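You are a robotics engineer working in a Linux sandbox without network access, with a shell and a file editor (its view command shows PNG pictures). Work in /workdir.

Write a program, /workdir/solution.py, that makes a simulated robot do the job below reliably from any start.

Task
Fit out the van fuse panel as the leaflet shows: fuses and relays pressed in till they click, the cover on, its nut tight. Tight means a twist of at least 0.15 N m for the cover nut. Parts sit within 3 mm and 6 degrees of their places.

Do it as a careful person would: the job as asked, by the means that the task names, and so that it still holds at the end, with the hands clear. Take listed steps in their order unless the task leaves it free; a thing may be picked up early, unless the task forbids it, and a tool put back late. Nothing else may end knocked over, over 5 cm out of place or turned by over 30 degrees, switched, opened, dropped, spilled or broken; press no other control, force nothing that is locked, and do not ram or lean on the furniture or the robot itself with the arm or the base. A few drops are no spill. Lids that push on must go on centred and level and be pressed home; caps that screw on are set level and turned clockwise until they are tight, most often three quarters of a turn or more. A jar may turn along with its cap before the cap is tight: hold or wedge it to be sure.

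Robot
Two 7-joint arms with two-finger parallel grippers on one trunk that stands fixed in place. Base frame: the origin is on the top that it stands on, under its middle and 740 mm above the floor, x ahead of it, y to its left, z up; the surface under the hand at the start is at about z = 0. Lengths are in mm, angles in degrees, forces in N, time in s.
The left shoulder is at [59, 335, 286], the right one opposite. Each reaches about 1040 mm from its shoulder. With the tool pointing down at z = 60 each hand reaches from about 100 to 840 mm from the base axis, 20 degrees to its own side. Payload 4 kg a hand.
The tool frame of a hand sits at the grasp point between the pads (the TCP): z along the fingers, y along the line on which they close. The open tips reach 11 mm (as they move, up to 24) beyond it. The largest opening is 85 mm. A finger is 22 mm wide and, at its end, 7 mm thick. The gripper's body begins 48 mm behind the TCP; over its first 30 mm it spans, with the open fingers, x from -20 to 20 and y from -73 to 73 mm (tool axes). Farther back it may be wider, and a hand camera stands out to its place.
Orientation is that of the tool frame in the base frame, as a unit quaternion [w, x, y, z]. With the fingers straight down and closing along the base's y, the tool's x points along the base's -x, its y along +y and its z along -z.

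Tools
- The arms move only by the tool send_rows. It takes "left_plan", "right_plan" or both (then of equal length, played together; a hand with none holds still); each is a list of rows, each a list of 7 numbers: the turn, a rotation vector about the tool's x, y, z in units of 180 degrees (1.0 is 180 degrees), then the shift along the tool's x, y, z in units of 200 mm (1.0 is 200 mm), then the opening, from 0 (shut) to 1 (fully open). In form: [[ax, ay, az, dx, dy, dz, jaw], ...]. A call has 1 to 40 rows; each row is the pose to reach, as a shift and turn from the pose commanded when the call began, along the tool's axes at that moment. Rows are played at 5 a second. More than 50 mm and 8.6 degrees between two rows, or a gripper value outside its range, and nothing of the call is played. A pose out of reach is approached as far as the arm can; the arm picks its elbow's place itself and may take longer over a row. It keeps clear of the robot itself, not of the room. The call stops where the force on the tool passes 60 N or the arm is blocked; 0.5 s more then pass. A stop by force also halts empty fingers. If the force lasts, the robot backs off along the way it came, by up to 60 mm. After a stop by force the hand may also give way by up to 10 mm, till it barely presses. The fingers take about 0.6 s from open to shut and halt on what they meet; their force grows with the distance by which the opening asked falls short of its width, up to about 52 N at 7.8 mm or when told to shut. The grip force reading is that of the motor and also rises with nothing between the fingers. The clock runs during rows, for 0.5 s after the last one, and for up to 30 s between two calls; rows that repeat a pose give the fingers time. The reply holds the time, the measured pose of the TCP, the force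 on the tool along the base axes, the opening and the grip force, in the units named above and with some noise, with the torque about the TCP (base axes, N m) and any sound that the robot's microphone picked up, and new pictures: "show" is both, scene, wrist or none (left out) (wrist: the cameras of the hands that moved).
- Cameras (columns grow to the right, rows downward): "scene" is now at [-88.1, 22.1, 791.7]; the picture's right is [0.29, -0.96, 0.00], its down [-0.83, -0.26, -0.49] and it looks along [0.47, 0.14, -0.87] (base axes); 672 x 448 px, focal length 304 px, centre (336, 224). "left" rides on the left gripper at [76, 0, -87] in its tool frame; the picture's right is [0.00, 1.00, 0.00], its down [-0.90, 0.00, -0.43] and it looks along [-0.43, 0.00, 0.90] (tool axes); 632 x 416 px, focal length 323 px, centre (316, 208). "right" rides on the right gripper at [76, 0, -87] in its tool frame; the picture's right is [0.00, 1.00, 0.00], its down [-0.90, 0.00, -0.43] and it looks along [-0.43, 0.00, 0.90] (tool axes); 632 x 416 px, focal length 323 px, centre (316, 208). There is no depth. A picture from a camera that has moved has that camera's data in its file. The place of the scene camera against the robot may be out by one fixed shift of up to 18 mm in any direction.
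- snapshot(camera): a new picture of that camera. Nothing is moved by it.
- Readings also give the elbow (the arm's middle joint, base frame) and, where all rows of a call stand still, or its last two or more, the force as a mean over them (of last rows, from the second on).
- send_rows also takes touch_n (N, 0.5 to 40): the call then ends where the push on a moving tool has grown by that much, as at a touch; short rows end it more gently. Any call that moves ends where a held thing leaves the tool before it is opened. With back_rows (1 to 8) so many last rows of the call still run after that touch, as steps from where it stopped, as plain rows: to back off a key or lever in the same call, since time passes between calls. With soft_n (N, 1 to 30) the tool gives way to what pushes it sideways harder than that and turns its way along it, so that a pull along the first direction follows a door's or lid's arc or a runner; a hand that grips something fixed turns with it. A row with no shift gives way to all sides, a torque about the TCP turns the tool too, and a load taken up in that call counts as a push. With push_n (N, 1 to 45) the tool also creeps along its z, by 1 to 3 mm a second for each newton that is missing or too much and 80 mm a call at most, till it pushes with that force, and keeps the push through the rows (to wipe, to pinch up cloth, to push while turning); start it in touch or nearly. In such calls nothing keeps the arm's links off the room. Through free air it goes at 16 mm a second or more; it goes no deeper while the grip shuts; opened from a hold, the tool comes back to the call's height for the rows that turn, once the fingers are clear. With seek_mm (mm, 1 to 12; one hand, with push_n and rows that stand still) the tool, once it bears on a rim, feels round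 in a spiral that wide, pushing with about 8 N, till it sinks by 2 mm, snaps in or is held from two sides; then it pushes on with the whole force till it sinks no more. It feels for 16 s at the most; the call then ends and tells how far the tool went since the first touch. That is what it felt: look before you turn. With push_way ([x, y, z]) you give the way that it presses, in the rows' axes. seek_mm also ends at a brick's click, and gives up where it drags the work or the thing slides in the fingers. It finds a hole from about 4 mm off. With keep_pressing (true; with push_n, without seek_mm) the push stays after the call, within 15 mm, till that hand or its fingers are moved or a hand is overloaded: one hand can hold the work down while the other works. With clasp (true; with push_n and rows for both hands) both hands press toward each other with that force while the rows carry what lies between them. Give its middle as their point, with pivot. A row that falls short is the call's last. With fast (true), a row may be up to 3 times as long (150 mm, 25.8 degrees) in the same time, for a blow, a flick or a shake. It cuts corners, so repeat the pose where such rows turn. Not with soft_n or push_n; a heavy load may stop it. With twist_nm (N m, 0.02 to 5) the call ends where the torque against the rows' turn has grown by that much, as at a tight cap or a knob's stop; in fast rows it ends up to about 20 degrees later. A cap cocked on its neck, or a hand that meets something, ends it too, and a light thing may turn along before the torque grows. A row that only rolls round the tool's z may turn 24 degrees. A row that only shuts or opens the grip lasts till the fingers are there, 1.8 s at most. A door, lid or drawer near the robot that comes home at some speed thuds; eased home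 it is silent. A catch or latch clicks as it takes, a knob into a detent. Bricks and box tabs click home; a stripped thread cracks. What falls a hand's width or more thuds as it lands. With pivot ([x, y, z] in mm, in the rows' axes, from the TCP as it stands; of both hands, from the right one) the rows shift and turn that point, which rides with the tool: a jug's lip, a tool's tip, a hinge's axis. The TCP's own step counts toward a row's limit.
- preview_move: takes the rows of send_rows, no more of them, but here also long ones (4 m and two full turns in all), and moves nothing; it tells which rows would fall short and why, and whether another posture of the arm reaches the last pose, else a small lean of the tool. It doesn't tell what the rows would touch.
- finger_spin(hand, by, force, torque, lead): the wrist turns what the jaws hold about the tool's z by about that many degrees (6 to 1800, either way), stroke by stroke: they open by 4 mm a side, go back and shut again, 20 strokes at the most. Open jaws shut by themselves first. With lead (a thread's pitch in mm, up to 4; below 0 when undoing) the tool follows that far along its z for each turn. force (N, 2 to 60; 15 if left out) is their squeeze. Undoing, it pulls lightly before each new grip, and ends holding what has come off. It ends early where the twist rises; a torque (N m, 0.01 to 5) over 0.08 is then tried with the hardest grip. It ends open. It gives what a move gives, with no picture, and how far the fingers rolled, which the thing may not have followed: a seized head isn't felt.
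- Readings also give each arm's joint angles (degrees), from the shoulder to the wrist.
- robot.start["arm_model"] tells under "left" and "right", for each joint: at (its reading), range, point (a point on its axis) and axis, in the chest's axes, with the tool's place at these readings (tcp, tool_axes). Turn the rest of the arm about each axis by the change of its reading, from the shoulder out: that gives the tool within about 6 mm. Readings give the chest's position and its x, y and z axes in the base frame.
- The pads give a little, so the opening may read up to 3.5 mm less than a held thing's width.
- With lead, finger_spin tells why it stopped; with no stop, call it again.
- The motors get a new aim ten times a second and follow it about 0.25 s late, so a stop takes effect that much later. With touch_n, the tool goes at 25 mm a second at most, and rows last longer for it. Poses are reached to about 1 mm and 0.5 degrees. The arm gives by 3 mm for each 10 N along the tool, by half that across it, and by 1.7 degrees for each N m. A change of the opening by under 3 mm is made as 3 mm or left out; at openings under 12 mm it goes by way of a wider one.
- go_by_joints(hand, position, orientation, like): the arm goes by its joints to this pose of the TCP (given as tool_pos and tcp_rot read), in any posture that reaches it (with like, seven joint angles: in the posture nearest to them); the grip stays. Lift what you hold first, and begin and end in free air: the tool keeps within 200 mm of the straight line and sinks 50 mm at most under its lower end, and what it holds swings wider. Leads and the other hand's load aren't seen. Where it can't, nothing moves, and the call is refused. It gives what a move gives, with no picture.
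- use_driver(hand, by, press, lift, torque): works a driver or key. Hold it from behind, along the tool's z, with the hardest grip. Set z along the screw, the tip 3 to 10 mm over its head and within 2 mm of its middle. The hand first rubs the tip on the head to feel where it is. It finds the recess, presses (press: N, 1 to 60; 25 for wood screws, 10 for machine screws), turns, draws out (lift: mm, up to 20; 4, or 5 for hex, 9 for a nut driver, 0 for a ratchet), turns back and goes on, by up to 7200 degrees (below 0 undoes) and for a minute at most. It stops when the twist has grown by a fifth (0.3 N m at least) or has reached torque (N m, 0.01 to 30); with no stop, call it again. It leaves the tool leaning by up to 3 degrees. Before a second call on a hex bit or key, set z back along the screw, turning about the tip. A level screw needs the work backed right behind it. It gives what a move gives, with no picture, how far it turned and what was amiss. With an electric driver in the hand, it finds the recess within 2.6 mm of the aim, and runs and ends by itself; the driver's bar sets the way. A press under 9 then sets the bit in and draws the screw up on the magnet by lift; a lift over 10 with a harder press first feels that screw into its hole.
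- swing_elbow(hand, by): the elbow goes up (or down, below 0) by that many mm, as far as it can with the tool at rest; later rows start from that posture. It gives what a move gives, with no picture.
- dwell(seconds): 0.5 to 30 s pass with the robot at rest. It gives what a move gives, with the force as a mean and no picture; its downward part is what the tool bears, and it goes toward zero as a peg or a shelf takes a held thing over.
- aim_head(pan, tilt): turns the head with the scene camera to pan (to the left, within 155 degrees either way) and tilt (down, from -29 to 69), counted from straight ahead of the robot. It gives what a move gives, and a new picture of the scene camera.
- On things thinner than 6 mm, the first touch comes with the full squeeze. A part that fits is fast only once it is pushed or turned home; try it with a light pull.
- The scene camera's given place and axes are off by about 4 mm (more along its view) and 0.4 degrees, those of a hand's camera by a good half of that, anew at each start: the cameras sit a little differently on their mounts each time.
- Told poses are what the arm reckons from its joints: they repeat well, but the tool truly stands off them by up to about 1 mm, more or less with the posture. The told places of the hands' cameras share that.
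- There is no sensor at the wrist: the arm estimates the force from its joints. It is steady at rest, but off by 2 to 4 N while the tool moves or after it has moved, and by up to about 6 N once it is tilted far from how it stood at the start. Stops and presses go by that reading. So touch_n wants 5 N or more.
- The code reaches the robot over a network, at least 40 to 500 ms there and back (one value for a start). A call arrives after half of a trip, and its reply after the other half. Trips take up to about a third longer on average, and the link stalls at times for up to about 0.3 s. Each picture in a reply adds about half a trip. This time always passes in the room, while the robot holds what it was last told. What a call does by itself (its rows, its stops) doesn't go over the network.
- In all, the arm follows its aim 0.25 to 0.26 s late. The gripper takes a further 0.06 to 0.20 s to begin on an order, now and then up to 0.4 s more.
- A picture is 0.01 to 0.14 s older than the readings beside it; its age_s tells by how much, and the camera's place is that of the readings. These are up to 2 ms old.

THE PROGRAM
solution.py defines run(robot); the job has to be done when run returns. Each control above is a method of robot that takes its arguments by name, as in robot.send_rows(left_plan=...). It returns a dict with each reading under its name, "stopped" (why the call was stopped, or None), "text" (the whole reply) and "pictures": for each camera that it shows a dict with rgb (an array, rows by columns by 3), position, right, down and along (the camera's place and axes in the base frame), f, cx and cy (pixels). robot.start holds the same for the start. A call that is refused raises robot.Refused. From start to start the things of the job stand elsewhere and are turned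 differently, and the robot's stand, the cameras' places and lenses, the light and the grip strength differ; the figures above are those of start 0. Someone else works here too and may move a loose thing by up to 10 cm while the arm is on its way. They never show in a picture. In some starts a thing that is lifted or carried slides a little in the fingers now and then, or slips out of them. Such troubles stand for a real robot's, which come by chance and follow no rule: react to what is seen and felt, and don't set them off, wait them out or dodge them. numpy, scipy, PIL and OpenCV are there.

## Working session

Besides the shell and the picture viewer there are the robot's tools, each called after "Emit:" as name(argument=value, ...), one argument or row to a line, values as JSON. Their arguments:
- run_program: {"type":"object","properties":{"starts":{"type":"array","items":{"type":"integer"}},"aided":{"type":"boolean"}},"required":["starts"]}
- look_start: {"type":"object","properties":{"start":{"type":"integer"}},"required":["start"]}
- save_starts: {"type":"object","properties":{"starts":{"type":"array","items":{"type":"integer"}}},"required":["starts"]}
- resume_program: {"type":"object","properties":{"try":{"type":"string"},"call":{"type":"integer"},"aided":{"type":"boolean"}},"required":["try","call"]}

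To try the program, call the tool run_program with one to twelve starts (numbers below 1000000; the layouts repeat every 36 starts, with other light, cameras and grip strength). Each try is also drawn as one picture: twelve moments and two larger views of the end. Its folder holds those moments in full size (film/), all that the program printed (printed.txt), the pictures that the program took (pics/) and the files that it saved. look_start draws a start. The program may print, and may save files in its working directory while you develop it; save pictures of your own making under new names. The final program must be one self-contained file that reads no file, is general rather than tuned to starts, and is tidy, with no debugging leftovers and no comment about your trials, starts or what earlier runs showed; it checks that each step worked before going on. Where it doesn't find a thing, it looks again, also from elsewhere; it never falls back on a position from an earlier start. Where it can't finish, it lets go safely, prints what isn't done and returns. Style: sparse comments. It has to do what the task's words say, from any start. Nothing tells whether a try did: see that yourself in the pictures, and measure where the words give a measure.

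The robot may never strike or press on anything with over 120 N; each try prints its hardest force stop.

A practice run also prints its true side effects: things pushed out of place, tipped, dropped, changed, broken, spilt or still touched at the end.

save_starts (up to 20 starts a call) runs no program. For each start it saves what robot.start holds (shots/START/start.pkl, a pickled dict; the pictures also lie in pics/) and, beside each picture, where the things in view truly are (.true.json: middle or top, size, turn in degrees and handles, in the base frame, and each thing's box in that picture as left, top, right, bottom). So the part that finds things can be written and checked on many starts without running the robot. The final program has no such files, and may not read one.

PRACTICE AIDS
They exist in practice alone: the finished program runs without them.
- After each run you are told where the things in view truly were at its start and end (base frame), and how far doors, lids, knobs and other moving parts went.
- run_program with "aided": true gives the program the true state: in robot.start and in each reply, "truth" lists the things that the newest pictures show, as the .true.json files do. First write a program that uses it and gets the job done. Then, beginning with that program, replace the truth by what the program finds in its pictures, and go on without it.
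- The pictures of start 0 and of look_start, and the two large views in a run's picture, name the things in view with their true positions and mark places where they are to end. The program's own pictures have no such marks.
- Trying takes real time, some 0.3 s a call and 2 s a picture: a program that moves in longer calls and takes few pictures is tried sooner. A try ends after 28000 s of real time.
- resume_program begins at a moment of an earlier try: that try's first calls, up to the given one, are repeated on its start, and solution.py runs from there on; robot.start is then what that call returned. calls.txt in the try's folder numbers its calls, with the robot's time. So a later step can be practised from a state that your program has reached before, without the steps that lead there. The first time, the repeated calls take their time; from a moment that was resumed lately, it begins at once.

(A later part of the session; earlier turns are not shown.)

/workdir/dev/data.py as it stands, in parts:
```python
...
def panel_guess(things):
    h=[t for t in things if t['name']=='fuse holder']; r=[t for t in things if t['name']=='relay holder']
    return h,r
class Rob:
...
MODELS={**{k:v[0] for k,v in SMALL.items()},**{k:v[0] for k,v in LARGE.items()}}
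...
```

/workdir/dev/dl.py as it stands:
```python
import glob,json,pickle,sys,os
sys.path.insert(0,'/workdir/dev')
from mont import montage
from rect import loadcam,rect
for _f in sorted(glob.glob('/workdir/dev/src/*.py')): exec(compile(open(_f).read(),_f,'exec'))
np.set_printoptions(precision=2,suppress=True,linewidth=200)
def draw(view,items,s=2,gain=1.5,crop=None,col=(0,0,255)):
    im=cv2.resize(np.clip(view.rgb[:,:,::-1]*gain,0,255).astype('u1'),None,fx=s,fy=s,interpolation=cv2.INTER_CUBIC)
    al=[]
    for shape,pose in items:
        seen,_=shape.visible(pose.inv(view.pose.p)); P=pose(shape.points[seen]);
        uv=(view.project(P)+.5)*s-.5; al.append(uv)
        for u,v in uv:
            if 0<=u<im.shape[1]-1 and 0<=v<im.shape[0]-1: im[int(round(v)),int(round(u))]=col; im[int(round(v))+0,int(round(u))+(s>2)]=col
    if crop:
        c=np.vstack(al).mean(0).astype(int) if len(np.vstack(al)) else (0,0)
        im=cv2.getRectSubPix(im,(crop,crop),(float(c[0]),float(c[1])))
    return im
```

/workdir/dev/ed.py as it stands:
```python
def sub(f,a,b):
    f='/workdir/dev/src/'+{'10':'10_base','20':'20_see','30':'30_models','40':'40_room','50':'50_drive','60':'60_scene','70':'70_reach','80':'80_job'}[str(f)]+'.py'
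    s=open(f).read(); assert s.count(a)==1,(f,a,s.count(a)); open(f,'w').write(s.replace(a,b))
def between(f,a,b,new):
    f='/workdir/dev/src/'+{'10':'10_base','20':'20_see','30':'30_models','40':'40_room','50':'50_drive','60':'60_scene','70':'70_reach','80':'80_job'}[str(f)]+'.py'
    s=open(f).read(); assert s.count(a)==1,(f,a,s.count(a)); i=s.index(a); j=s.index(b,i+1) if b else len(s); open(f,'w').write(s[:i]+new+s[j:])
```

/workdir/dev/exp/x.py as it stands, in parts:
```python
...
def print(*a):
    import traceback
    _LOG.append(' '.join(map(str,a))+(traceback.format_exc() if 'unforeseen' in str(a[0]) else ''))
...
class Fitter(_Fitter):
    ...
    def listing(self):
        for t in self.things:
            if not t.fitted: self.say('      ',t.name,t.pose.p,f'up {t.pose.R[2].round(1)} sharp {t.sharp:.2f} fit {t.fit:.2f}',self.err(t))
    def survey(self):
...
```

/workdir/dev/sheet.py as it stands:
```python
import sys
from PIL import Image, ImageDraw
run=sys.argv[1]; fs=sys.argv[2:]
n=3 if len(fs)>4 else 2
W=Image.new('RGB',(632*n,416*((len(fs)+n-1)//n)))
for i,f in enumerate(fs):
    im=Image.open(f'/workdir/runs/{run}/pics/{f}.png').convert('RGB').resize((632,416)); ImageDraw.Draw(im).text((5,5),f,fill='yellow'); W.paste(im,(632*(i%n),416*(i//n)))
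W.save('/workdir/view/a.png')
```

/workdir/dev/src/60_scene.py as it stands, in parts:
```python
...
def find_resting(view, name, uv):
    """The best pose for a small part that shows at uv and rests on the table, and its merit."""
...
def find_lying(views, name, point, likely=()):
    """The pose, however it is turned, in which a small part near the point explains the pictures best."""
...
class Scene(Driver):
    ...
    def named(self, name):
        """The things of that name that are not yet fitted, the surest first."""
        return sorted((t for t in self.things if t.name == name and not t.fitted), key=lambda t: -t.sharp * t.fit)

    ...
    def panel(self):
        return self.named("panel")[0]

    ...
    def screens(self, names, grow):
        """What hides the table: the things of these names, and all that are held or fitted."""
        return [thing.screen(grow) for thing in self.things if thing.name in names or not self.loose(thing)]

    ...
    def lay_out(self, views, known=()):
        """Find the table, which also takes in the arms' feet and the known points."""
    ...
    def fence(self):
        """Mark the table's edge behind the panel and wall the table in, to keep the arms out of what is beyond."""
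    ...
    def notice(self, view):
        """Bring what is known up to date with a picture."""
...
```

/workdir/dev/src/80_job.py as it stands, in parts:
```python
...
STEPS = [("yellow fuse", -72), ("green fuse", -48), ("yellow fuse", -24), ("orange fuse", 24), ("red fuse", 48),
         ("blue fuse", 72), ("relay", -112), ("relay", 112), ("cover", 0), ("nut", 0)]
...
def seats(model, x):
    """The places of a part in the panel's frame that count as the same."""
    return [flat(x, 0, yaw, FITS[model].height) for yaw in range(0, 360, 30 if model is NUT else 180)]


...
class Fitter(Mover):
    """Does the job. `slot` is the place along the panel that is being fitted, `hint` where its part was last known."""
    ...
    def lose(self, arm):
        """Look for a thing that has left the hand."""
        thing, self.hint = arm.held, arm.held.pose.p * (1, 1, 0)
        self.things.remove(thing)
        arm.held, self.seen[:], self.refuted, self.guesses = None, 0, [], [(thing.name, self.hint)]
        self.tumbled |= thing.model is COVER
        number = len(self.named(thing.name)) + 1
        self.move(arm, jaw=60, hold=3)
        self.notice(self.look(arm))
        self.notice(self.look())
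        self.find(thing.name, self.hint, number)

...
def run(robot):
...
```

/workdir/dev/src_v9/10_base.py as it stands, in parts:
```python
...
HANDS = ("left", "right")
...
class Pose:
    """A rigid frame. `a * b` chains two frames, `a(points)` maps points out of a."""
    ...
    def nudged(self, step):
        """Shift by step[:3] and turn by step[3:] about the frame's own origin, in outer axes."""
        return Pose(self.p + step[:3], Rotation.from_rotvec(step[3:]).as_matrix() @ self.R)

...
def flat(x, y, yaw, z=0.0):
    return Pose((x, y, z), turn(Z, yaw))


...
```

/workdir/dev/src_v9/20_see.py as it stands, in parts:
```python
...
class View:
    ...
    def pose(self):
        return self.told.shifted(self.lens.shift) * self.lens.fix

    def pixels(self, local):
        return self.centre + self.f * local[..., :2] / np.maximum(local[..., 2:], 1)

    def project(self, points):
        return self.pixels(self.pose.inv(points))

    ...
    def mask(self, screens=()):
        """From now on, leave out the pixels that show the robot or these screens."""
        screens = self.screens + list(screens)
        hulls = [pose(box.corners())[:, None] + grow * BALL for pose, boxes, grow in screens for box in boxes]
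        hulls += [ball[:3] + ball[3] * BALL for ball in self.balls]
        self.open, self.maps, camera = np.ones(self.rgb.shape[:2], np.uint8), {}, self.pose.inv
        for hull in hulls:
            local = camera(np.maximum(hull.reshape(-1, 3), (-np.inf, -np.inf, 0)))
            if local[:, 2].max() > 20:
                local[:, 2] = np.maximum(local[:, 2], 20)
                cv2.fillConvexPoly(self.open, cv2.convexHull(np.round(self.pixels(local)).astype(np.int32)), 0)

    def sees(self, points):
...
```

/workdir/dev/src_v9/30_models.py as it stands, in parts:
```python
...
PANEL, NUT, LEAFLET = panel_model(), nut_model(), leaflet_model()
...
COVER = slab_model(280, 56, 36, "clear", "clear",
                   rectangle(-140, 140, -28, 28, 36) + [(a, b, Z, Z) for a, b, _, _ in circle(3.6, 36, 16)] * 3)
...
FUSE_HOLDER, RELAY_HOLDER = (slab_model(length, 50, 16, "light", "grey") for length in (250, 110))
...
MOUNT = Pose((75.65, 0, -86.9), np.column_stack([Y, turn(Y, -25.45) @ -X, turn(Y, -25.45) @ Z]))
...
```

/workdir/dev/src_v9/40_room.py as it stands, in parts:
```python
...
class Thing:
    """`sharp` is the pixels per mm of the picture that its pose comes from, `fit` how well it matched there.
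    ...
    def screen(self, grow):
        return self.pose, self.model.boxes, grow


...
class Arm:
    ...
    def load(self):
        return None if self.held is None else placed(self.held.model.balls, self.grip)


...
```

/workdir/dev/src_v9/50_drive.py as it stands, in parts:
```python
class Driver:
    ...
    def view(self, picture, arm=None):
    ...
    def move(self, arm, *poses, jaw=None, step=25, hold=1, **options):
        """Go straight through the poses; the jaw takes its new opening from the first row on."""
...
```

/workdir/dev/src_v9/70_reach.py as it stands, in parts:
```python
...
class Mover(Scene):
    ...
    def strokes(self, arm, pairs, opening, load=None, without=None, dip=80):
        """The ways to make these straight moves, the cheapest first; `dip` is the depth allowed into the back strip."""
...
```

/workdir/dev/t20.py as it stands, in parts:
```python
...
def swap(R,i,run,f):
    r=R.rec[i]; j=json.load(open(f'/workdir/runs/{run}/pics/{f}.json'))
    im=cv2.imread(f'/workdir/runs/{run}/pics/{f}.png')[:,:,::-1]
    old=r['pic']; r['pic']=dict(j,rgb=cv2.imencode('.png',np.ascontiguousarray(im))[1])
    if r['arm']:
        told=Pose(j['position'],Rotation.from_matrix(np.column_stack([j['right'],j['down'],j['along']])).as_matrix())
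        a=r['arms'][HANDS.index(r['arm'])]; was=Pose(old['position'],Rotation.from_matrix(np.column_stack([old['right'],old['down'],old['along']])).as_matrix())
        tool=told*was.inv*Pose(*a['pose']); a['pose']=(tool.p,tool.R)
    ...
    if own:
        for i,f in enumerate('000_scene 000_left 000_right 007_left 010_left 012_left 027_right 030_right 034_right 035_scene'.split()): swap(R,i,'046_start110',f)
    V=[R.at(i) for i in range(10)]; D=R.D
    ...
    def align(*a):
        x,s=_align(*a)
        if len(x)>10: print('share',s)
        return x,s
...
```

```bash
cd /workdir/runs; awk '{k=substr($4,1,4); if(k!=p){ if(p) printf "%s×%d@%d(%ds) ",p,n,s,t; n=0; s=$1; t=$2}; n++; p=k}' 053_start152/calls.txt | sed -E 's/go_b×[0-9]+@[0-9]+\([0-9]+s\) snap×1@[0-9]+\([0-9]+s\)/L/g' | fold -w 220; echo; ls 053_start152/pics | grep png | sed 's/.png//; s/_left/l/; s/_right/r/; s/_scene/s/' | tr '\n' ' '
```

```text
L L L L L go_b×1@86(117s) snap×2@87(117s) L L send×4@96(143s) L go_b×2@104(164s) send×5@106(170s) L send×8@115(188s) L send×4@127(222s) L go_b×4@133(239s) send×5@137(250s) L send×8@149(278s) L send×4@164(320s) L go_b×6@1
70(339s) send×5@176(357s) L send×8@186(383s) L send×4@203(430s) L go_b×6@209(450s) send×5@215(470s) L send×8@229(502s) L L send×4@245(554s) dwel×1@249(565s) send×1@250(567s) snap×2@251(567s) L L L L L send×4@269(624s) L 
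go_b×1@275(643s) send×5@276(646s) L send×8@287(677s) L L go_b×3@299(710s) aim_×3@302(717s) L L L L go_b×3@314(756s) aim_×3@317(764s) L L L go_b×3@327(794s) aim_×3@330(802s) L L L go_b×3@340(834s) aim_×3@343(842s) L L L L
 go_b×3@355(880s) aim_×3@358(888s) L L L L L L L send×4@376(949s) L go_b×1@382(965s) send×5@383(968s) L send×8@391(985s) L send×4@401(1009s) L go_b×1@407(1026s) send×5@408(1028s) L send×8@415(1043s) L send×4@426(1072s) g
o_b×5@430(1085s) dwel×1@435(1099s) send×1@436(1102s) snap×2@437(1102s) L L L L L L L go_b×3@455(1167s) aim_×3@458(1178s) L L L L L L L L L L L L L L L L L L L L L L L L L L L L L L L L L L L L L L L L L L L L L L L L L L
 L L L L L L L L L L L L L L L L go_b×2@661(1765s) aim_×3@663(1772s) L L L L L L L L L L L L L L L L L L L L L L L L L L L L L L L L L L L L L L L L L L L L L L L L L L L L L L L L L L L L L L L L L L L L L go_b×5@885(24
08s) aim_×3@890(2422s) L L L L L L L L L L L L L L L L L L L L L L L L L L L L L L L L L L L L L L L L L L L L L L L L L L L L L L L L L L L L L L send×4@1085(3012s) L go_b×4@1095(3047s) send×5@1099(3059s) L send×9@1112(
3096s) L send×4@1123(3122s) dwel×1@1127(3132s) send×1@1128(3134s) snap×2@1129(3134s) L L L L send×4@1139(3179s) L send×6@1147(3193s) L send×4@1155(3214s) L send×7@1161(3227s) L send×3@1170(3247s) fing×1@1173(3260s) send×
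1@1174(3266s) fing×1@1175(3275s) send×1@1176(3281s) fing×1@1177(3290s) send×1@1178(3297s) fing×1@1179(3306s) send×1@1180(3312s) fing×1@1181(3321s) send×1@1182(3328s) fing×1@1183(3337s) send×1@1184(3343s) fing×1@1185(3352
s) send×1@1186(3358s) fing×1@1187(3367s) send×1@1188(3374s) fing×1@1189(3382s) send×1@1190(3389s) fing×1@1191(3398s) send×1@1192(3404s) fing×1@1193(3413s) send×1@1194(3420s) fing×1@1195(3429s) send×1@1196(3435s) fing×1@1
197(3444s) send×1@1198(3451s) fing×1@1199(3460s) send×1@1200(3466s) fing×1@1201(3481s) send×5@1202(3482s) 
000l 000r 000s 015l 021l 024l 1001l 1004l 1006l 1008l 1010r 1015l 1017l 101r 1021l 1026l 1028l 1030l 1035l 1038l 1041r 1044l 1046l 104r 1052r 1057r 1061r 1065l 1067l 1069l 106r 1071l 1073l 1076l 107s 1083r 1086r 1088r 1096l 1099r 1101l 1103l 1106l 1108r 110r 1110l 1112l 1115l 1117l 1119l 1121l 1125l 1132l 1135r 1137r 1139r 1141r 1143r 1145r 1153l 1155r 1165r 116l 1182l 1193l 1200l 1201s 1203l 1205l 1207l 1209l 1217l 1225l 1231l 1240l 126l 140r 155r 162r 181l 198r 205r 224l 243r 250r 272l 287r 290r 297r 298s 300r 304r 307r 312r 315r 322r 335l 345l 348l 352s 353s 354s 357l 359l 361l 363l 368s 369s 370s 373l 375l 377l 381s 382s 383s 386l 388l 390l 394s 395s 396s 399l 401l 403l 405l 409s 410s 411s 413r 416l 418l 420l 422l 424l 427l 433l 442r 453r 459r 467l 479r 491r 492s 494r 496r 498r 502l 504l 506l 508l 513s 514s 515s 517r 519r 523r 525r 527r 529r 534r 537r 540r 543r 545r 547r 550r 556r 561l 566l 568l 572l 575l 582r 587l 591l 593l 596l 599l 601l 603l 606l 608l 612l 614l 617r 620r 626r 628l 631l 636l 642l 644l 646l 653r 655r 657l 659l 661l 663r 669l 677l 680l 684l 686l 688l 690l 692l 694l 696l 699l 701l 705l 709l 711l 713l 716l 718l 720l 722l 725s 726s 727s 729r 733r 737r 739r 741r 746r 749r 752r 756r 761r 766r 770r 772r 775r 777r 779r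 782r 787l 791r 799l 801l 803l 807l 811l 814r 818l 822l 824l 827l 831l 833l 837l 842r 846r 850l 852l 854l 858l 864l 868l 871l 873l 875l 878l 881l 885l 889l 894l 898l 902l 905l 911l 913r 917l 919l 922l 925l 927l 929l 931l 933l 935l 937l 941l 943l 945r 947l 949l 951l 957s 958s 959s 961r 964r 966r 968r 970r 974r 977r 979r 982r 989l 995l 998l 
```

View /workdir/runs/053_start152/film.png

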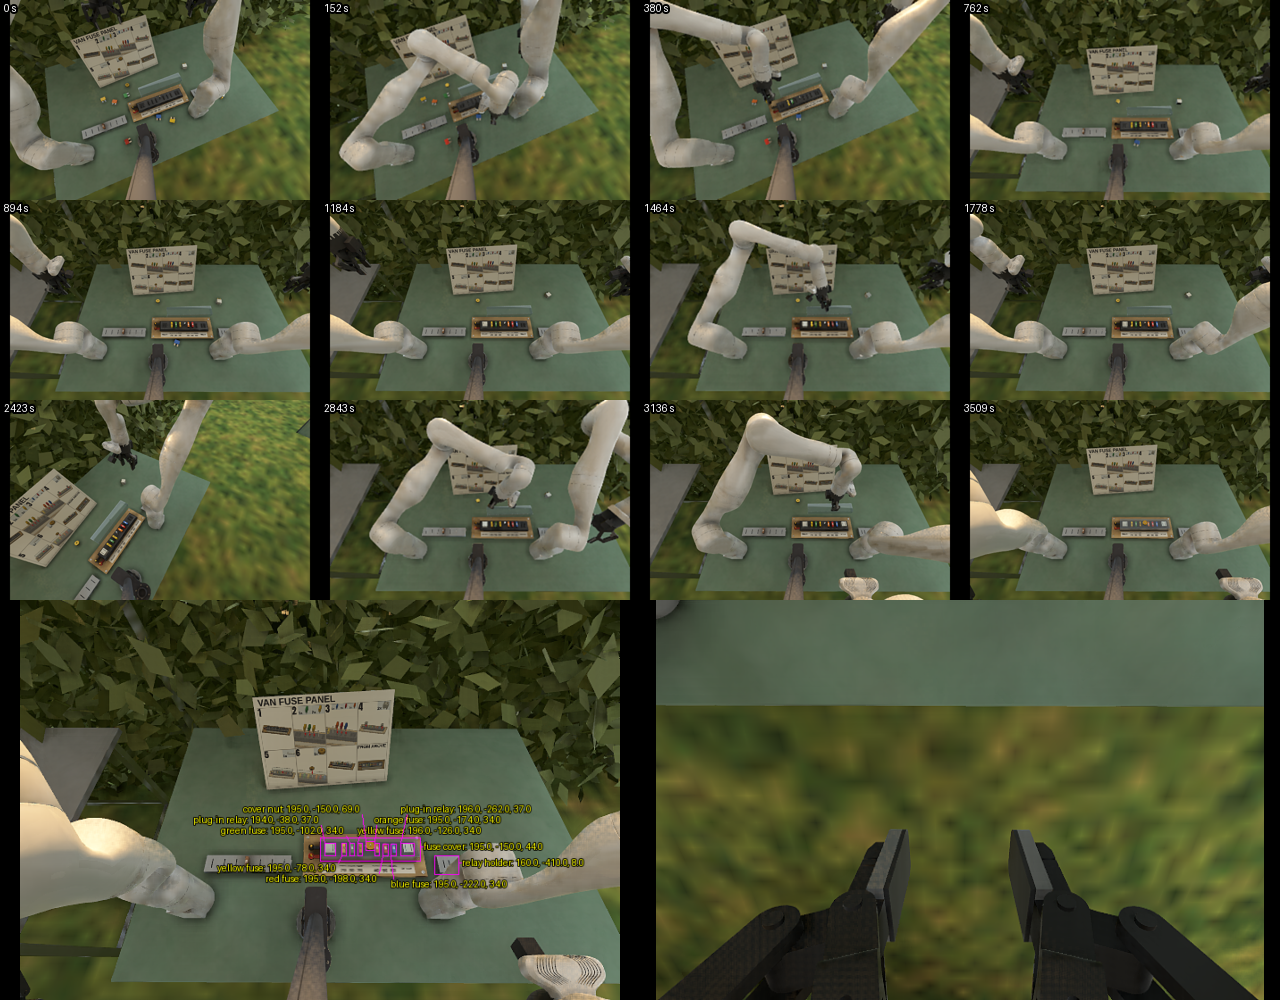

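```bash
cd /workdir; python3 dev/sheet.py 053_start152 345_left 348_left 354_scene 357_left 359_left 361_left 363_left 424_left 427_left; python3 - <<'E'
import json,glob,numpy as np
np.set_printoptions(precision=2,suppress=True)
for n in range(340,435):
    for f in glob.glob(f'/workdir/runs/053_start152/pics/{n}_*t.json'):
        j=json.load(open(f)); print(f[-14:],np.array(j['position']),np.array(j['along']),np.array(j['right']))
E
```

```text
/345_left.json [ 31.8 -76.2 191.7] [ 0.4  -0.17 -0.9 ] [0.39 0.92 0.  ]
/348_left.json [ 63.2 -81.8 189. ] [ 0.37 -0.21 -0.9 ] [ 0.5   0.87 -0.  ]
/357_left.json [ 29.5 -92.8 267.5] [ 0.59 -0.34 -0.73] [0.5  0.87 0.  ]
/359_left.json [ 132.1 -169.9  267.3] [-0.17  0.6  -0.78] [-0.75  0.44  0.5 ]
/361_left.json [ 27.9 -74.8 192. ] [ 0.4  -0.16 -0.9 ] [ 0.38  0.93 -0.  ]
/363_left.json [ 64.4 -82.8 188.5] [ 0.37 -0.22 -0.9 ] [0.5  0.86 0.  ]
/373_left.json [ 28.8 -92.7 267.9] [ 0.59 -0.34 -0.73] [0.5  0.86 0.  ]
/375_left.json [ 32.4 -76.  191.6] [ 0.39 -0.17 -0.9 ] [0.4  0.92 0.  ]
/377_left.json [ 62.7 -83.3 188.7] [ 0.37 -0.22 -0.9 ] [0.5  0.86 0.  ]
/386_left.json [   5.8 -100.7  268.1] [ 0.69  0.   -0.73] [-0.  1.  0.]
/388_left.json [ 32.1 -77.6 191.4] [ 0.4  -0.16 -0.9 ] [0.37 0.93 0.  ]
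/390_left.json [ 63.7 -82.1 189.4] [ 0.37 -0.21 -0.9 ] [0.5  0.87 0.  ]
/399_left.json [ 29.2 -92.9 267.6] [ 0.59 -0.34 -0.73] [0.5  0.87 0.  ]
/401_left.json [ 195.1 -104.4  266.9] [-0.45  0.43 -0.78] [-0.87  0.    0.5 ]
/403_left.json [ 31.3 -77.5 191.4] [ 0.4  -0.16 -0.9 ] [0.37 0.93 0.  ]
/405_left.json [ 63.2 -82.5 188.7] [ 0.37 -0.21 -0.9 ] [0.5  0.87 0.  ]
413_right.json [  36.2 -575.   267.8] [ 0.43  0.45 -0.78] [0.   0.86 0.5 ]
/416_left.json [192.8  67.9 267.8] [-0.59 -0.34 -0.73] [ 0.5  -0.87  0.  ]
/418_left.json [ 173.  -132.8  191.7] [-0.4   0.16 -0.9 ] [-0.37 -0.93  0.  ]
/420_left.json [ 151.  -132.9  188.8] [-0.37  0.21 -0.9 ] [-0.5  -0.87  0.  ]
/422_left.json [  63.9 -133.2  188.8] [ 0.37  0.21 -0.9 ] [-0.5   0.87 -0.  ]
/424_left.json [107.7 -57.1 189.3] [-0.   -0.43 -0.9 ] [ 1. -0. -0.]
/427_left.json [ 31.7 -78.2 191.1] [ 0.4  -0.16 -0.9 ] [ 0.36  0.93 -0.  ]
/433_left.json [129.8 -46.9 192.3] [ 0.76 -0.43 -0.49] [ 0.49  0.87 -0.  ]
```

View /workdir/view/a.png

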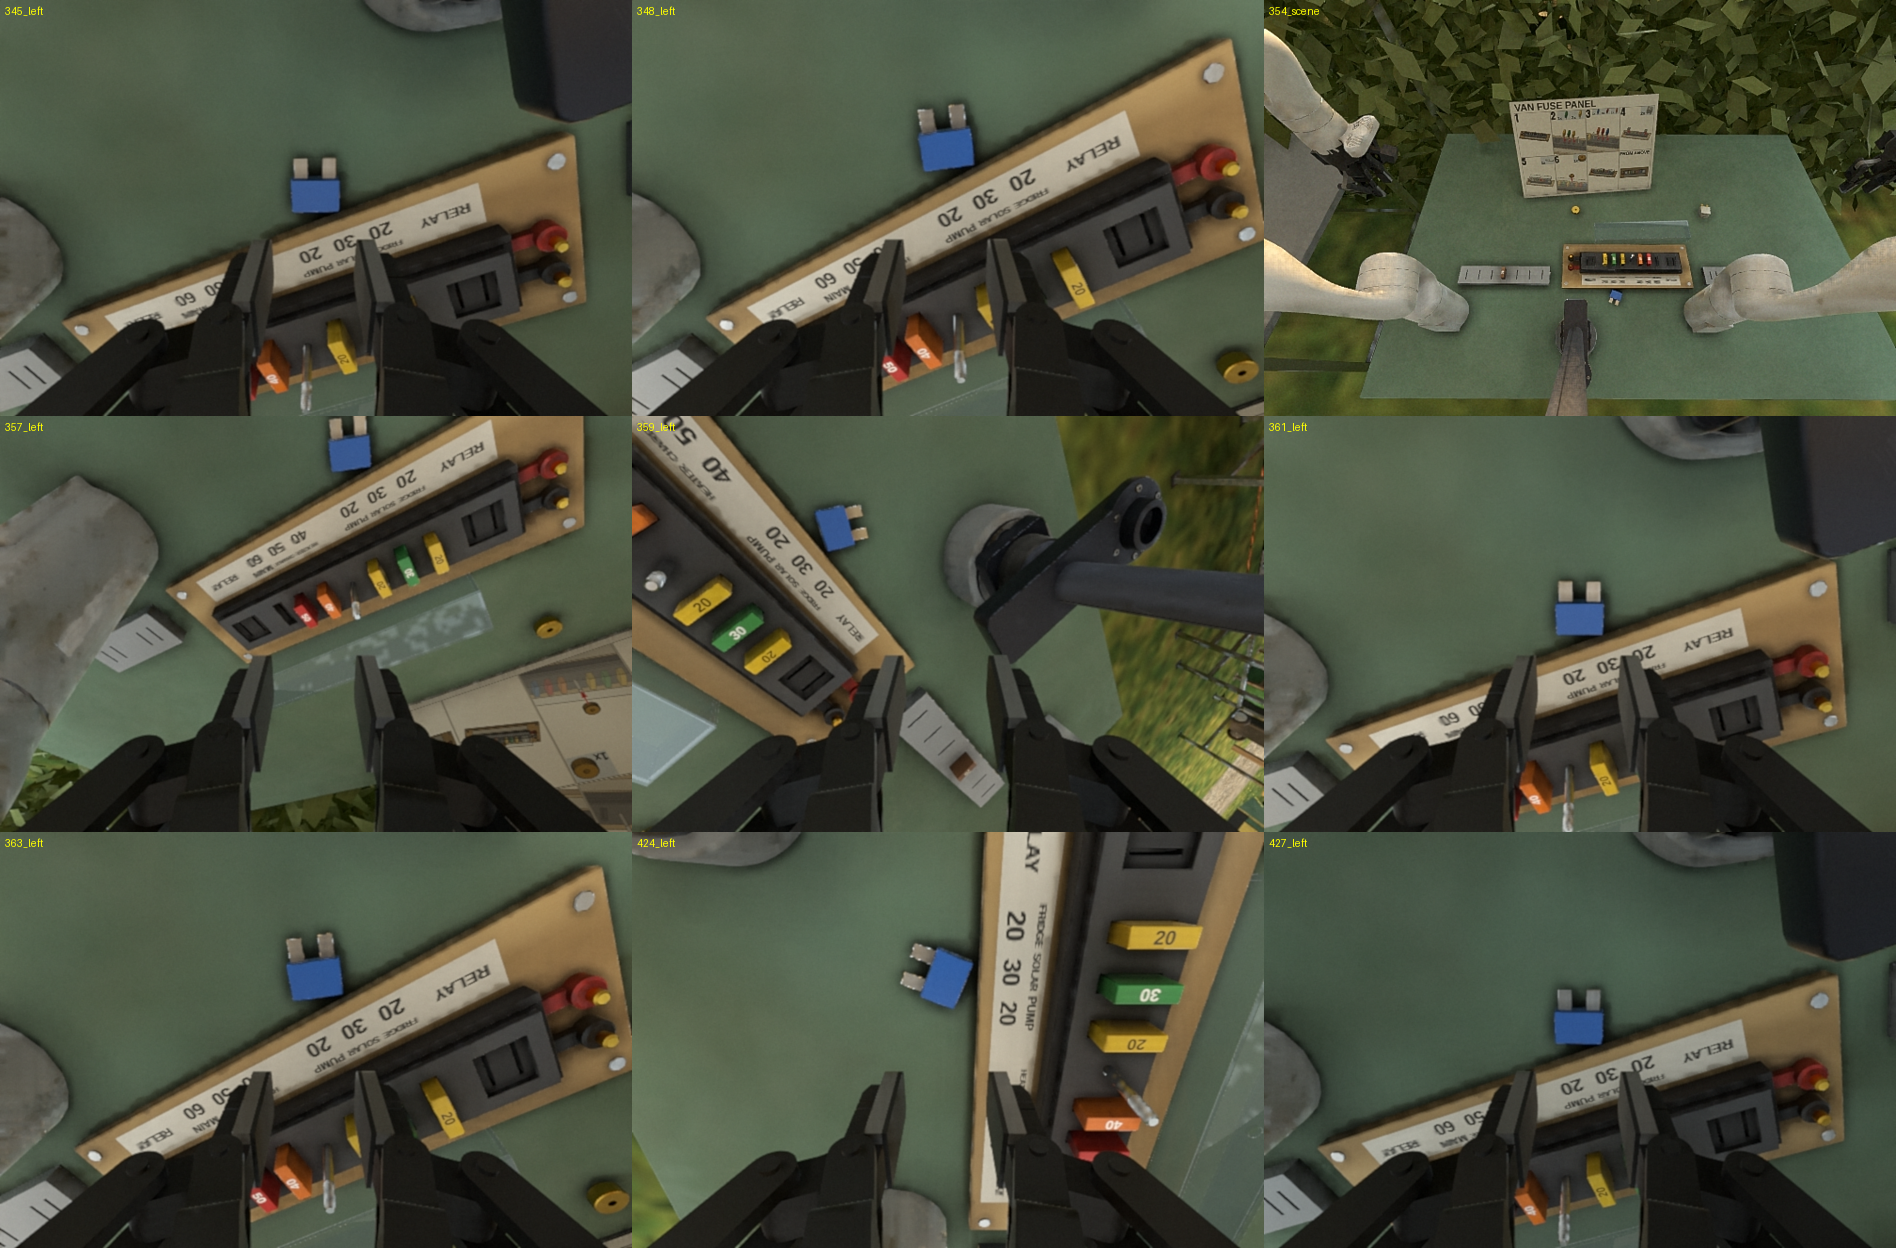

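```bash
cd /workdir/dev; export OMP_NUM_THREADS=1 OPENBLAS_NUM_THREADS=1; cat t20.py | head -30; cat > off.py <<'E'
from data import *
from PIL import Image
import time
def picture(run,f):
    j=json.load(open(f'/workdir/runs/{run}/pics/{f}.json')); j['rgb']=np.array(Image.open(f'/workdir/runs/{run}/pics/{f}.png').convert('RGB')); return j
class Off:
    def __init__(self,run,panel,things=()):
        self.run=run; r=Rob(); r.start=load(int(run.split('start')[1])%36)[0]; D=self.D=Fitter(r)
        D.things=[Thing('panel',PANEL,panel,1,1),Thing('fuse holder',FUSE_HOLDER,panel*Pose((-350,-35,0)),1,1),Thing('relay holder',RELAY_HOLDER,panel*Pose((260,-35,0)),1,1),*things]
        D.lay_out([D.view(picture(run,'000_scene'))]); D.fence(); D.hint=panel.p
    def at(self,f,width=44,like=None):
        D=self.D; j=picture(self.run,f); side=f.split('_')[1]
        if side=='scene': return D.view(j)
        arm=D.arms[HANDS.index(side)]; cam=Pose(j['position'],Rotation.from_matrix(np.column_stack([j['right'],j['down'],j['along']])).as_matrix())
        arm.pose=arm.aim=cam*MOUNT.inv; arm.width=width
        s=D.strokes(arm,[(arm.pose,arm.pose)],width); self.strokes=s
        if s: arm.q=s[0].q_start
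        v=D.view(j,arm); v.rgb=j['rgb'].astype(float); return v
    def lens(self,views):
        l=views[0].lens; sp=np.array([3,3,5,.006,.006,.006])
        for v in views: v.mask([t.screen(2) for t in self.D.things if t.name!='panel'])
        x,s=align([(PANEL.outline,v) for v in views],lambda x:[(v.pose*Pose().nudged(x)).inv*self.D.panel.pose for v in views],sp,(8,6,4,3,2,2))
        l.fix=l.fix*Pose().nudged(x); return x,s
    def fitted(self,n):
        for name,x in STEPS[:n]:
            m=MODELS[name]; t=Thing(name,m,self.D.panel.pose*seats(m,x)[0],1,1); t.fitted=True; self.D.things.append(t)
def show(ts): return [(t.name,t.pose.p.round(1).tolist(),f'sharp {t.sharp:.2f} fit {t.fit:.2f}',bool(t.sure),t.studied) for t in ts]
E
cat > t35.py <<'E'
from off import *
O=Off('053_start152',flat(195,-150,-90),[Thing('leaflet',LEAFLET,flat(538,-26,-85),1,1),Thing('cover',COVER,flat(292,-193,-88),1,1)]); D=O.D
print(O.lens([O.at(f) for f in ('015_left','021_left','024_left')]))
O.fitted(5); D.slot=72
for f in '345_left 348_left 354_scene 357_left 359_left 361_left 363_left 420_left 422_left 424_left'.split():
    v=O.at(f); D.things=[t for t in D.things if t.name!='blue fuse']; D.guesses=[]; D.notice(v); print(f,show(D.named('blue fuse')),[g[1].round() for g in D.guesses if g[0]=='blue fuse'])
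p=np.array((105,-107,6.))
for fs in (['348_left'],['363_left'],['420_left','422_left','424_left']):
    V=[O.at(f) for f in fs]
    for v in V: v.mask(D.screens((),1))
    print(fs,show([find_lying(V,'blue fuse',p,[find_resting(v,'blue fuse',v.project(p))[0].pose for v in V])]))
E
python3 t35.py
```

```text
from data import *
def swap(R,i,run,f):
    r=R.rec[i]; j=json.load(open(f'/workdir/runs/{run}/pics/{f}.json'))
    im=cv2.imread(f'/workdir/runs/{run}/pics/{f}.png')[:,:,::-1]
    old=r['pic']; r['pic']=dict(j,rgb=cv2.imencode('.png',np.ascontiguousarray(im))[1])
    if r['arm']:
        told=Pose(j['position'],Rotation.from_matrix(np.column_stack([j['right'],j['down'],j['along']])).as_matrix())
        a=r['arms'][HANDS.index(r['arm'])]; was=Pose(old['position'],Rotation.from_matrix(np.column_stack([old['right'],old['down'],old['along']])).as_matrix())
        tool=told*was.inv*Pose(*a['pose']); a['pose']=(tool.p,tool.R)
if __name__=='__main__':
  for own in (0,1):
    R=Replay('047_start110')
    if own:
        for i,f in enumerate('000_scene 000_left 000_right 007_left 010_left 012_left 027_right 030_right 034_right 035_scene'.split()): swap(R,i,'046_start110',f)
    V=[R.at(i) for i in range(10)]; D=R.D
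    print([v.arm and v.arm.name for v in V], D.panel.pose.p)
    near=[v for v in V if v.arm]
    T=flat(314.39,251.23,-135.03)
    p=climb(near, PANEL.coat, None, D.panel.pose, on_flat(10, 2))[0]; print('climb',(T.inv*p).p)
    p,sh=snap(near, PANEL.outline, p, on_flat(4, 1), (8, 6, 4, 3)); print('snap',(T.inv*p).p,sh)
    _align=align
    def align(*a):
        x,s=_align(*a)
        if len(x)>10: print('share',s)
        return x,s
    D.calibrate(V); align=_align
    print((T.inv*D.panel.pose).p,[ (l.fix.p) for l in [D.head]+[a.lens for a in D.arms]])
(array([-0.59,  4.95,  2.03,  0.01,  0.  , -0.  ]), np.float64(0.6510463353588799))
345_left [] []
348_left [('blue fuse', [114.0, -106.2, 4.4], 'sharp 0.24 fit 0.74', False, False)] []
354_scene [] []
357_left [('blue fuse', [106.3, -108.3, 4.4], 'sharp 0.47 fit 0.74', False, False)] []
359_left [('blue fuse', [108.4, -107.7, 4.4], 'sharp 1.10 fit 0.91', False, False)] []
361_left [] []
363_left [('blue fuse', [108.6, -107.9, 4.4], 'sharp 0.48 fit 0.82', False, False)] []
420_left [('blue fuse', [106.0, -105.8, 4.4], 'sharp 1.70 fit 0.66', False, False)] []
422_left [('blue fuse', [108.8, -107.4, 4.4], 'sharp 1.50 fit 0.82', False, False)] []
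424_left [('blue fuse', [105.9, -108.7, 4.4], 'sharp 1.69 fit 0.68', False, False)] []
['348_left'] [('blue fuse', [108.7, -108.0, 5.1], 'sharp 0.30 fit 0.97', False, False)]
['363_left'] [('blue fuse', [107.0, -108.0, 11.2], 'sharp 0.59 fit 0.92', False, False)]
['420_left', '422_left', '424_left'] [('blue fuse', [107.3, -107.1, 9.9], 'sharp 1.75 fit 0.91', False, False)]
```

```bash
cd /workdir/dev; export OMP_NUM_THREADS=1 OPENBLAS_NUM_THREADS=1; cat > t36.py <<'E'
from off import *
O=Off('053_start152',flat(195,-150,-90),[Thing('leaflet',LEAFLET,flat(538,-26,-85),1,1),Thing('cover',COVER,flat(292,-193,-88),1,1)]); D=O.D
print(O.lens([O.at(f) for f in ('015_left','021_left','024_left')]))
O.fitted(5); D.slot=72; ims=[]
for f in '345_left 348_left 354_scene 357_left 361_left 363_left'.split():
    v=O.at(f); v.mask(); v.rgb=picture(O.run,f)['rgb'].astype(float); im=v.rgb[:,:,::-1].copy(); im[v.open==0]=im[v.open==0]*0.5+(0,0,110); ims.append(cv2.resize(im,(632,416)))
    print(f,D.arms[0].q.round())
cv2.imwrite('/workdir/view/a.png',np.vstack([np.hstack(ims[:3]),np.hstack(ims[3:6])]))
E
python3 t36.py
```

```text
(array([-0.59,  4.95,  2.03,  0.01,  0.  , -0.  ]), np.float64(0.6510463353588799))
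345_left [  47.   49.  -63.  104. -129.  -61. -107.]
348_left [  46.   50.  -61.  100. -130.  -61.  -95.]
354_scene [  46.   50.  -61.  100. -130.  -61.  -95.]
357_left [  52.   42.  -71.   99. -120.  -76. -108.]
361_left [  47.   49.  -63.  104. -129.  -60. -108.]
363_left [  46.   51.  -61.  100. -130.  -61.  -94.][ WARN:0@0.999] global loadsave.cpp:1063 imwrite_ Unsupported depth image for selected encoder is fallbacked to CV_8U.
```

View /workdir/view/a.png

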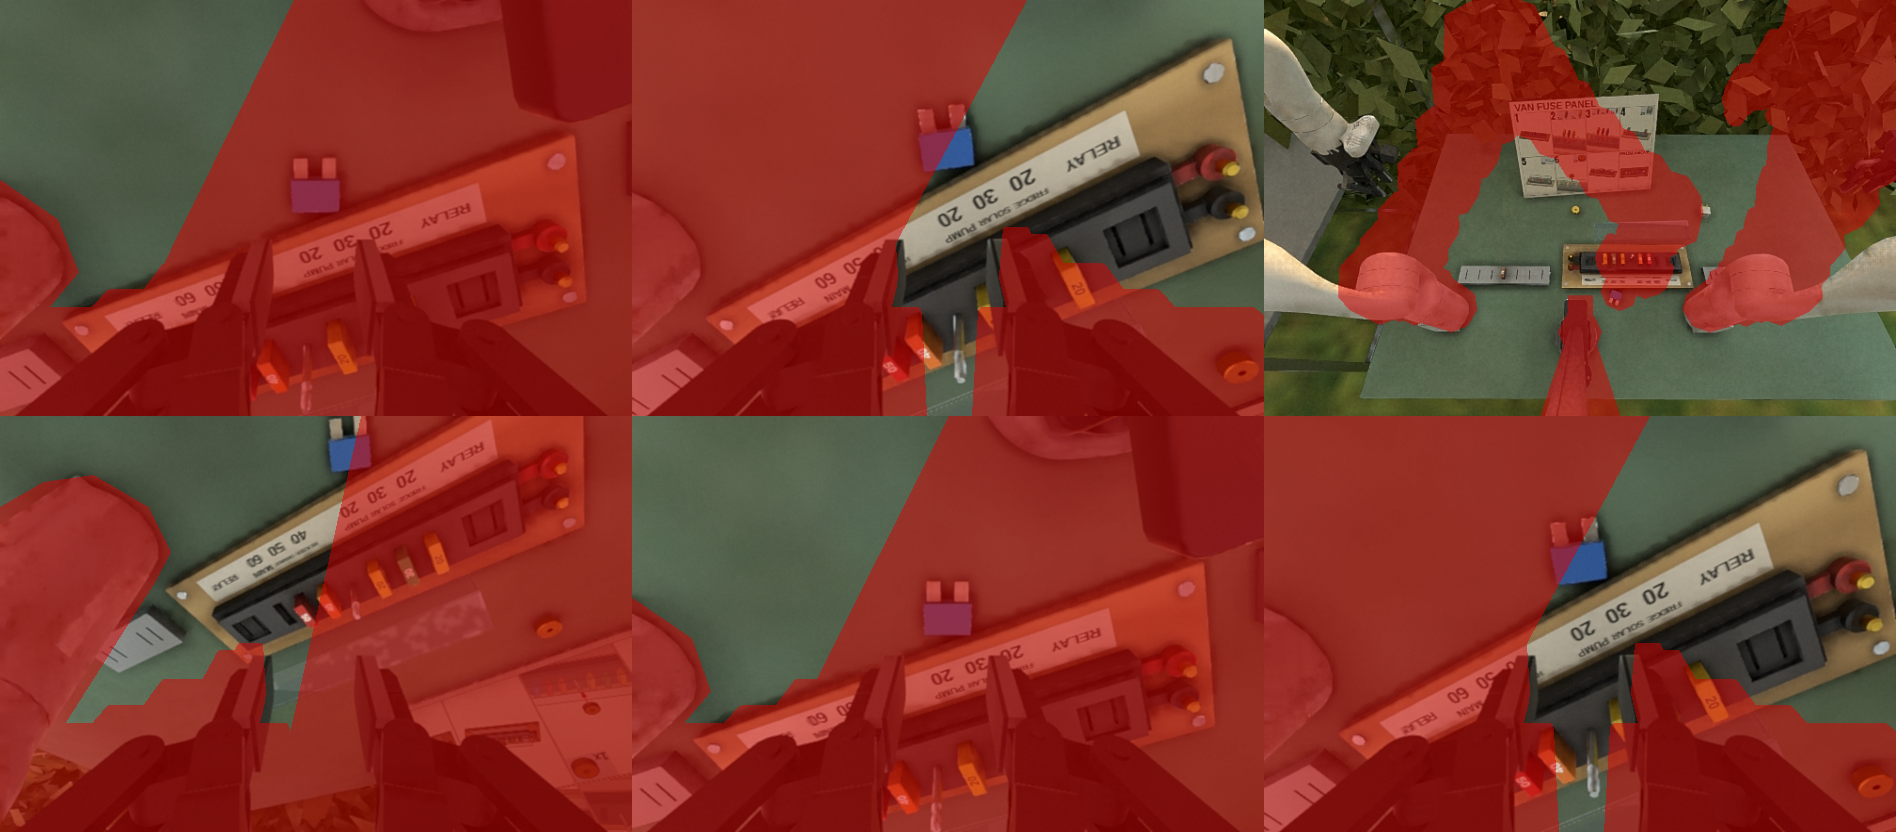

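```bash
cd /workdir/dev; export OMP_NUM_THREADS=1 OPENBLAS_NUM_THREADS=1; cat > e.py <<'E'
from ed import *
sub(20,'''            if local[:, 2].max() > 20:
                local[:, 2] = np.maximum(local[:, 2], 20)
                cv2.fillConvexPoly(self.open, cv2.convexHull(np.round(self.pixels(local)).astype(np.int32)), 0)
''','''            ahead, behind = local[local[:, 2] > 20, None], local[local[:, 2] <= 20]
            if len(ahead):
                cut = ahead + (behind - ahead) * (ahead[..., 2:] - 20) / (ahead - behind)[..., 2:]
                uv = self.pixels(np.concatenate([ahead, cut], 1).reshape(-1, 3))
                cv2.fillConvexPoly(self.open, cv2.convexHull(np.round(uv).astype(np.int32)), 0)
''')
sub(80,'''        number = len(self.named(thing.name)) + 1
        self.move(arm, jaw=60, hold=3)
''','''        left = sum(name == thing.name for name, _ in STEPS) - sum(t.name == thing.name and t.fitted for t in self.things)
        number = min(len(self.named(thing.name)) + 1, left)
        print(f"the {thing.name} has left the {arm.name} hand; looking for it")
        self.move(arm, jaw=60, hold=3)
''')
E
python3 e.py; grep -nE '^.{121,}$' src/*.py; python3 t36.py 2>/dev/null; python3 t35.py
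```

```text
src/80_job.py:379:        left = sum(name == thing.name for name, _ in STEPS) - sum(t.name == thing.name and t.fitted for t in self.things)
(array([-0.59,  4.95,  2.03,  0.01,  0.  , -0.  ]), np.float64(0.6510463353588799))
345_left [  47.   49.  -63.  104. -129.  -61. -107.]
348_left [  46.   50.  -61.  100. -130.  -61.  -95.]
354_scene [  46.   50.  -61.  100. -130.  -61.  -95.]
357_left [  52.   42.  -71.   99. -120.  -76. -108.]
361_left [  47.   49.  -63.  104. -129.  -60. -108.]
363_left [  46.   51.  -61.  100. -130.  -61.  -94.]
(array([-0.59,  4.95,  2.03,  0.01,  0.  , -0.  ]), np.float64(0.6510463353588799))
345_left [('blue fuse', [107.8, -109.0, 4.4], 'sharp 1.41 fit 0.79', False, False)] []
348_left [('blue fuse', [107.8, -109.3, 4.4], 'sharp 1.53 fit 0.59', False, False)] []
354_scene [] []
357_left [('blue fuse', [106.2, -108.0, 4.4], 'sharp 1.08 fit 0.66', False, False)] []
359_left [('blue fuse', [108.4, -107.7, 4.4], 'sharp 1.10 fit 0.91', False, False)] []
361_left [('blue fuse', [107.5, -108.9, 4.4], 'sharp 1.39 fit 0.74', False, False)] []
363_left [('blue fuse', [107.4, -109.0, 4.4], 'sharp 1.57 fit 0.67', False, False)] []
420_left [('blue fuse', [106.0, -105.8, 4.4], 'sharp 1.70 fit 0.66', False, False)] []
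422_left [('blue fuse', [108.8, -107.4, 4.4], 'sharp 1.50 fit 0.82', False, False)] []
424_left [('blue fuse', [105.9, -108.7, 4.4], 'sharp 1.69 fit 0.68', False, False)] []
['348_left'] [('blue fuse', [106.6, -107.7, 12.0], 'sharp 1.77 fit 0.89', False, False)]
['363_left'] [('blue fuse', [106.7, -107.8, 12.7], 'sharp 1.78 fit 0.88', False, False)]
['420_left', '422_left', '424_left'] [('blue fuse', [107.3, -107.1, 9.9], 'sharp 1.75 fit 0.91', False, False)]
```

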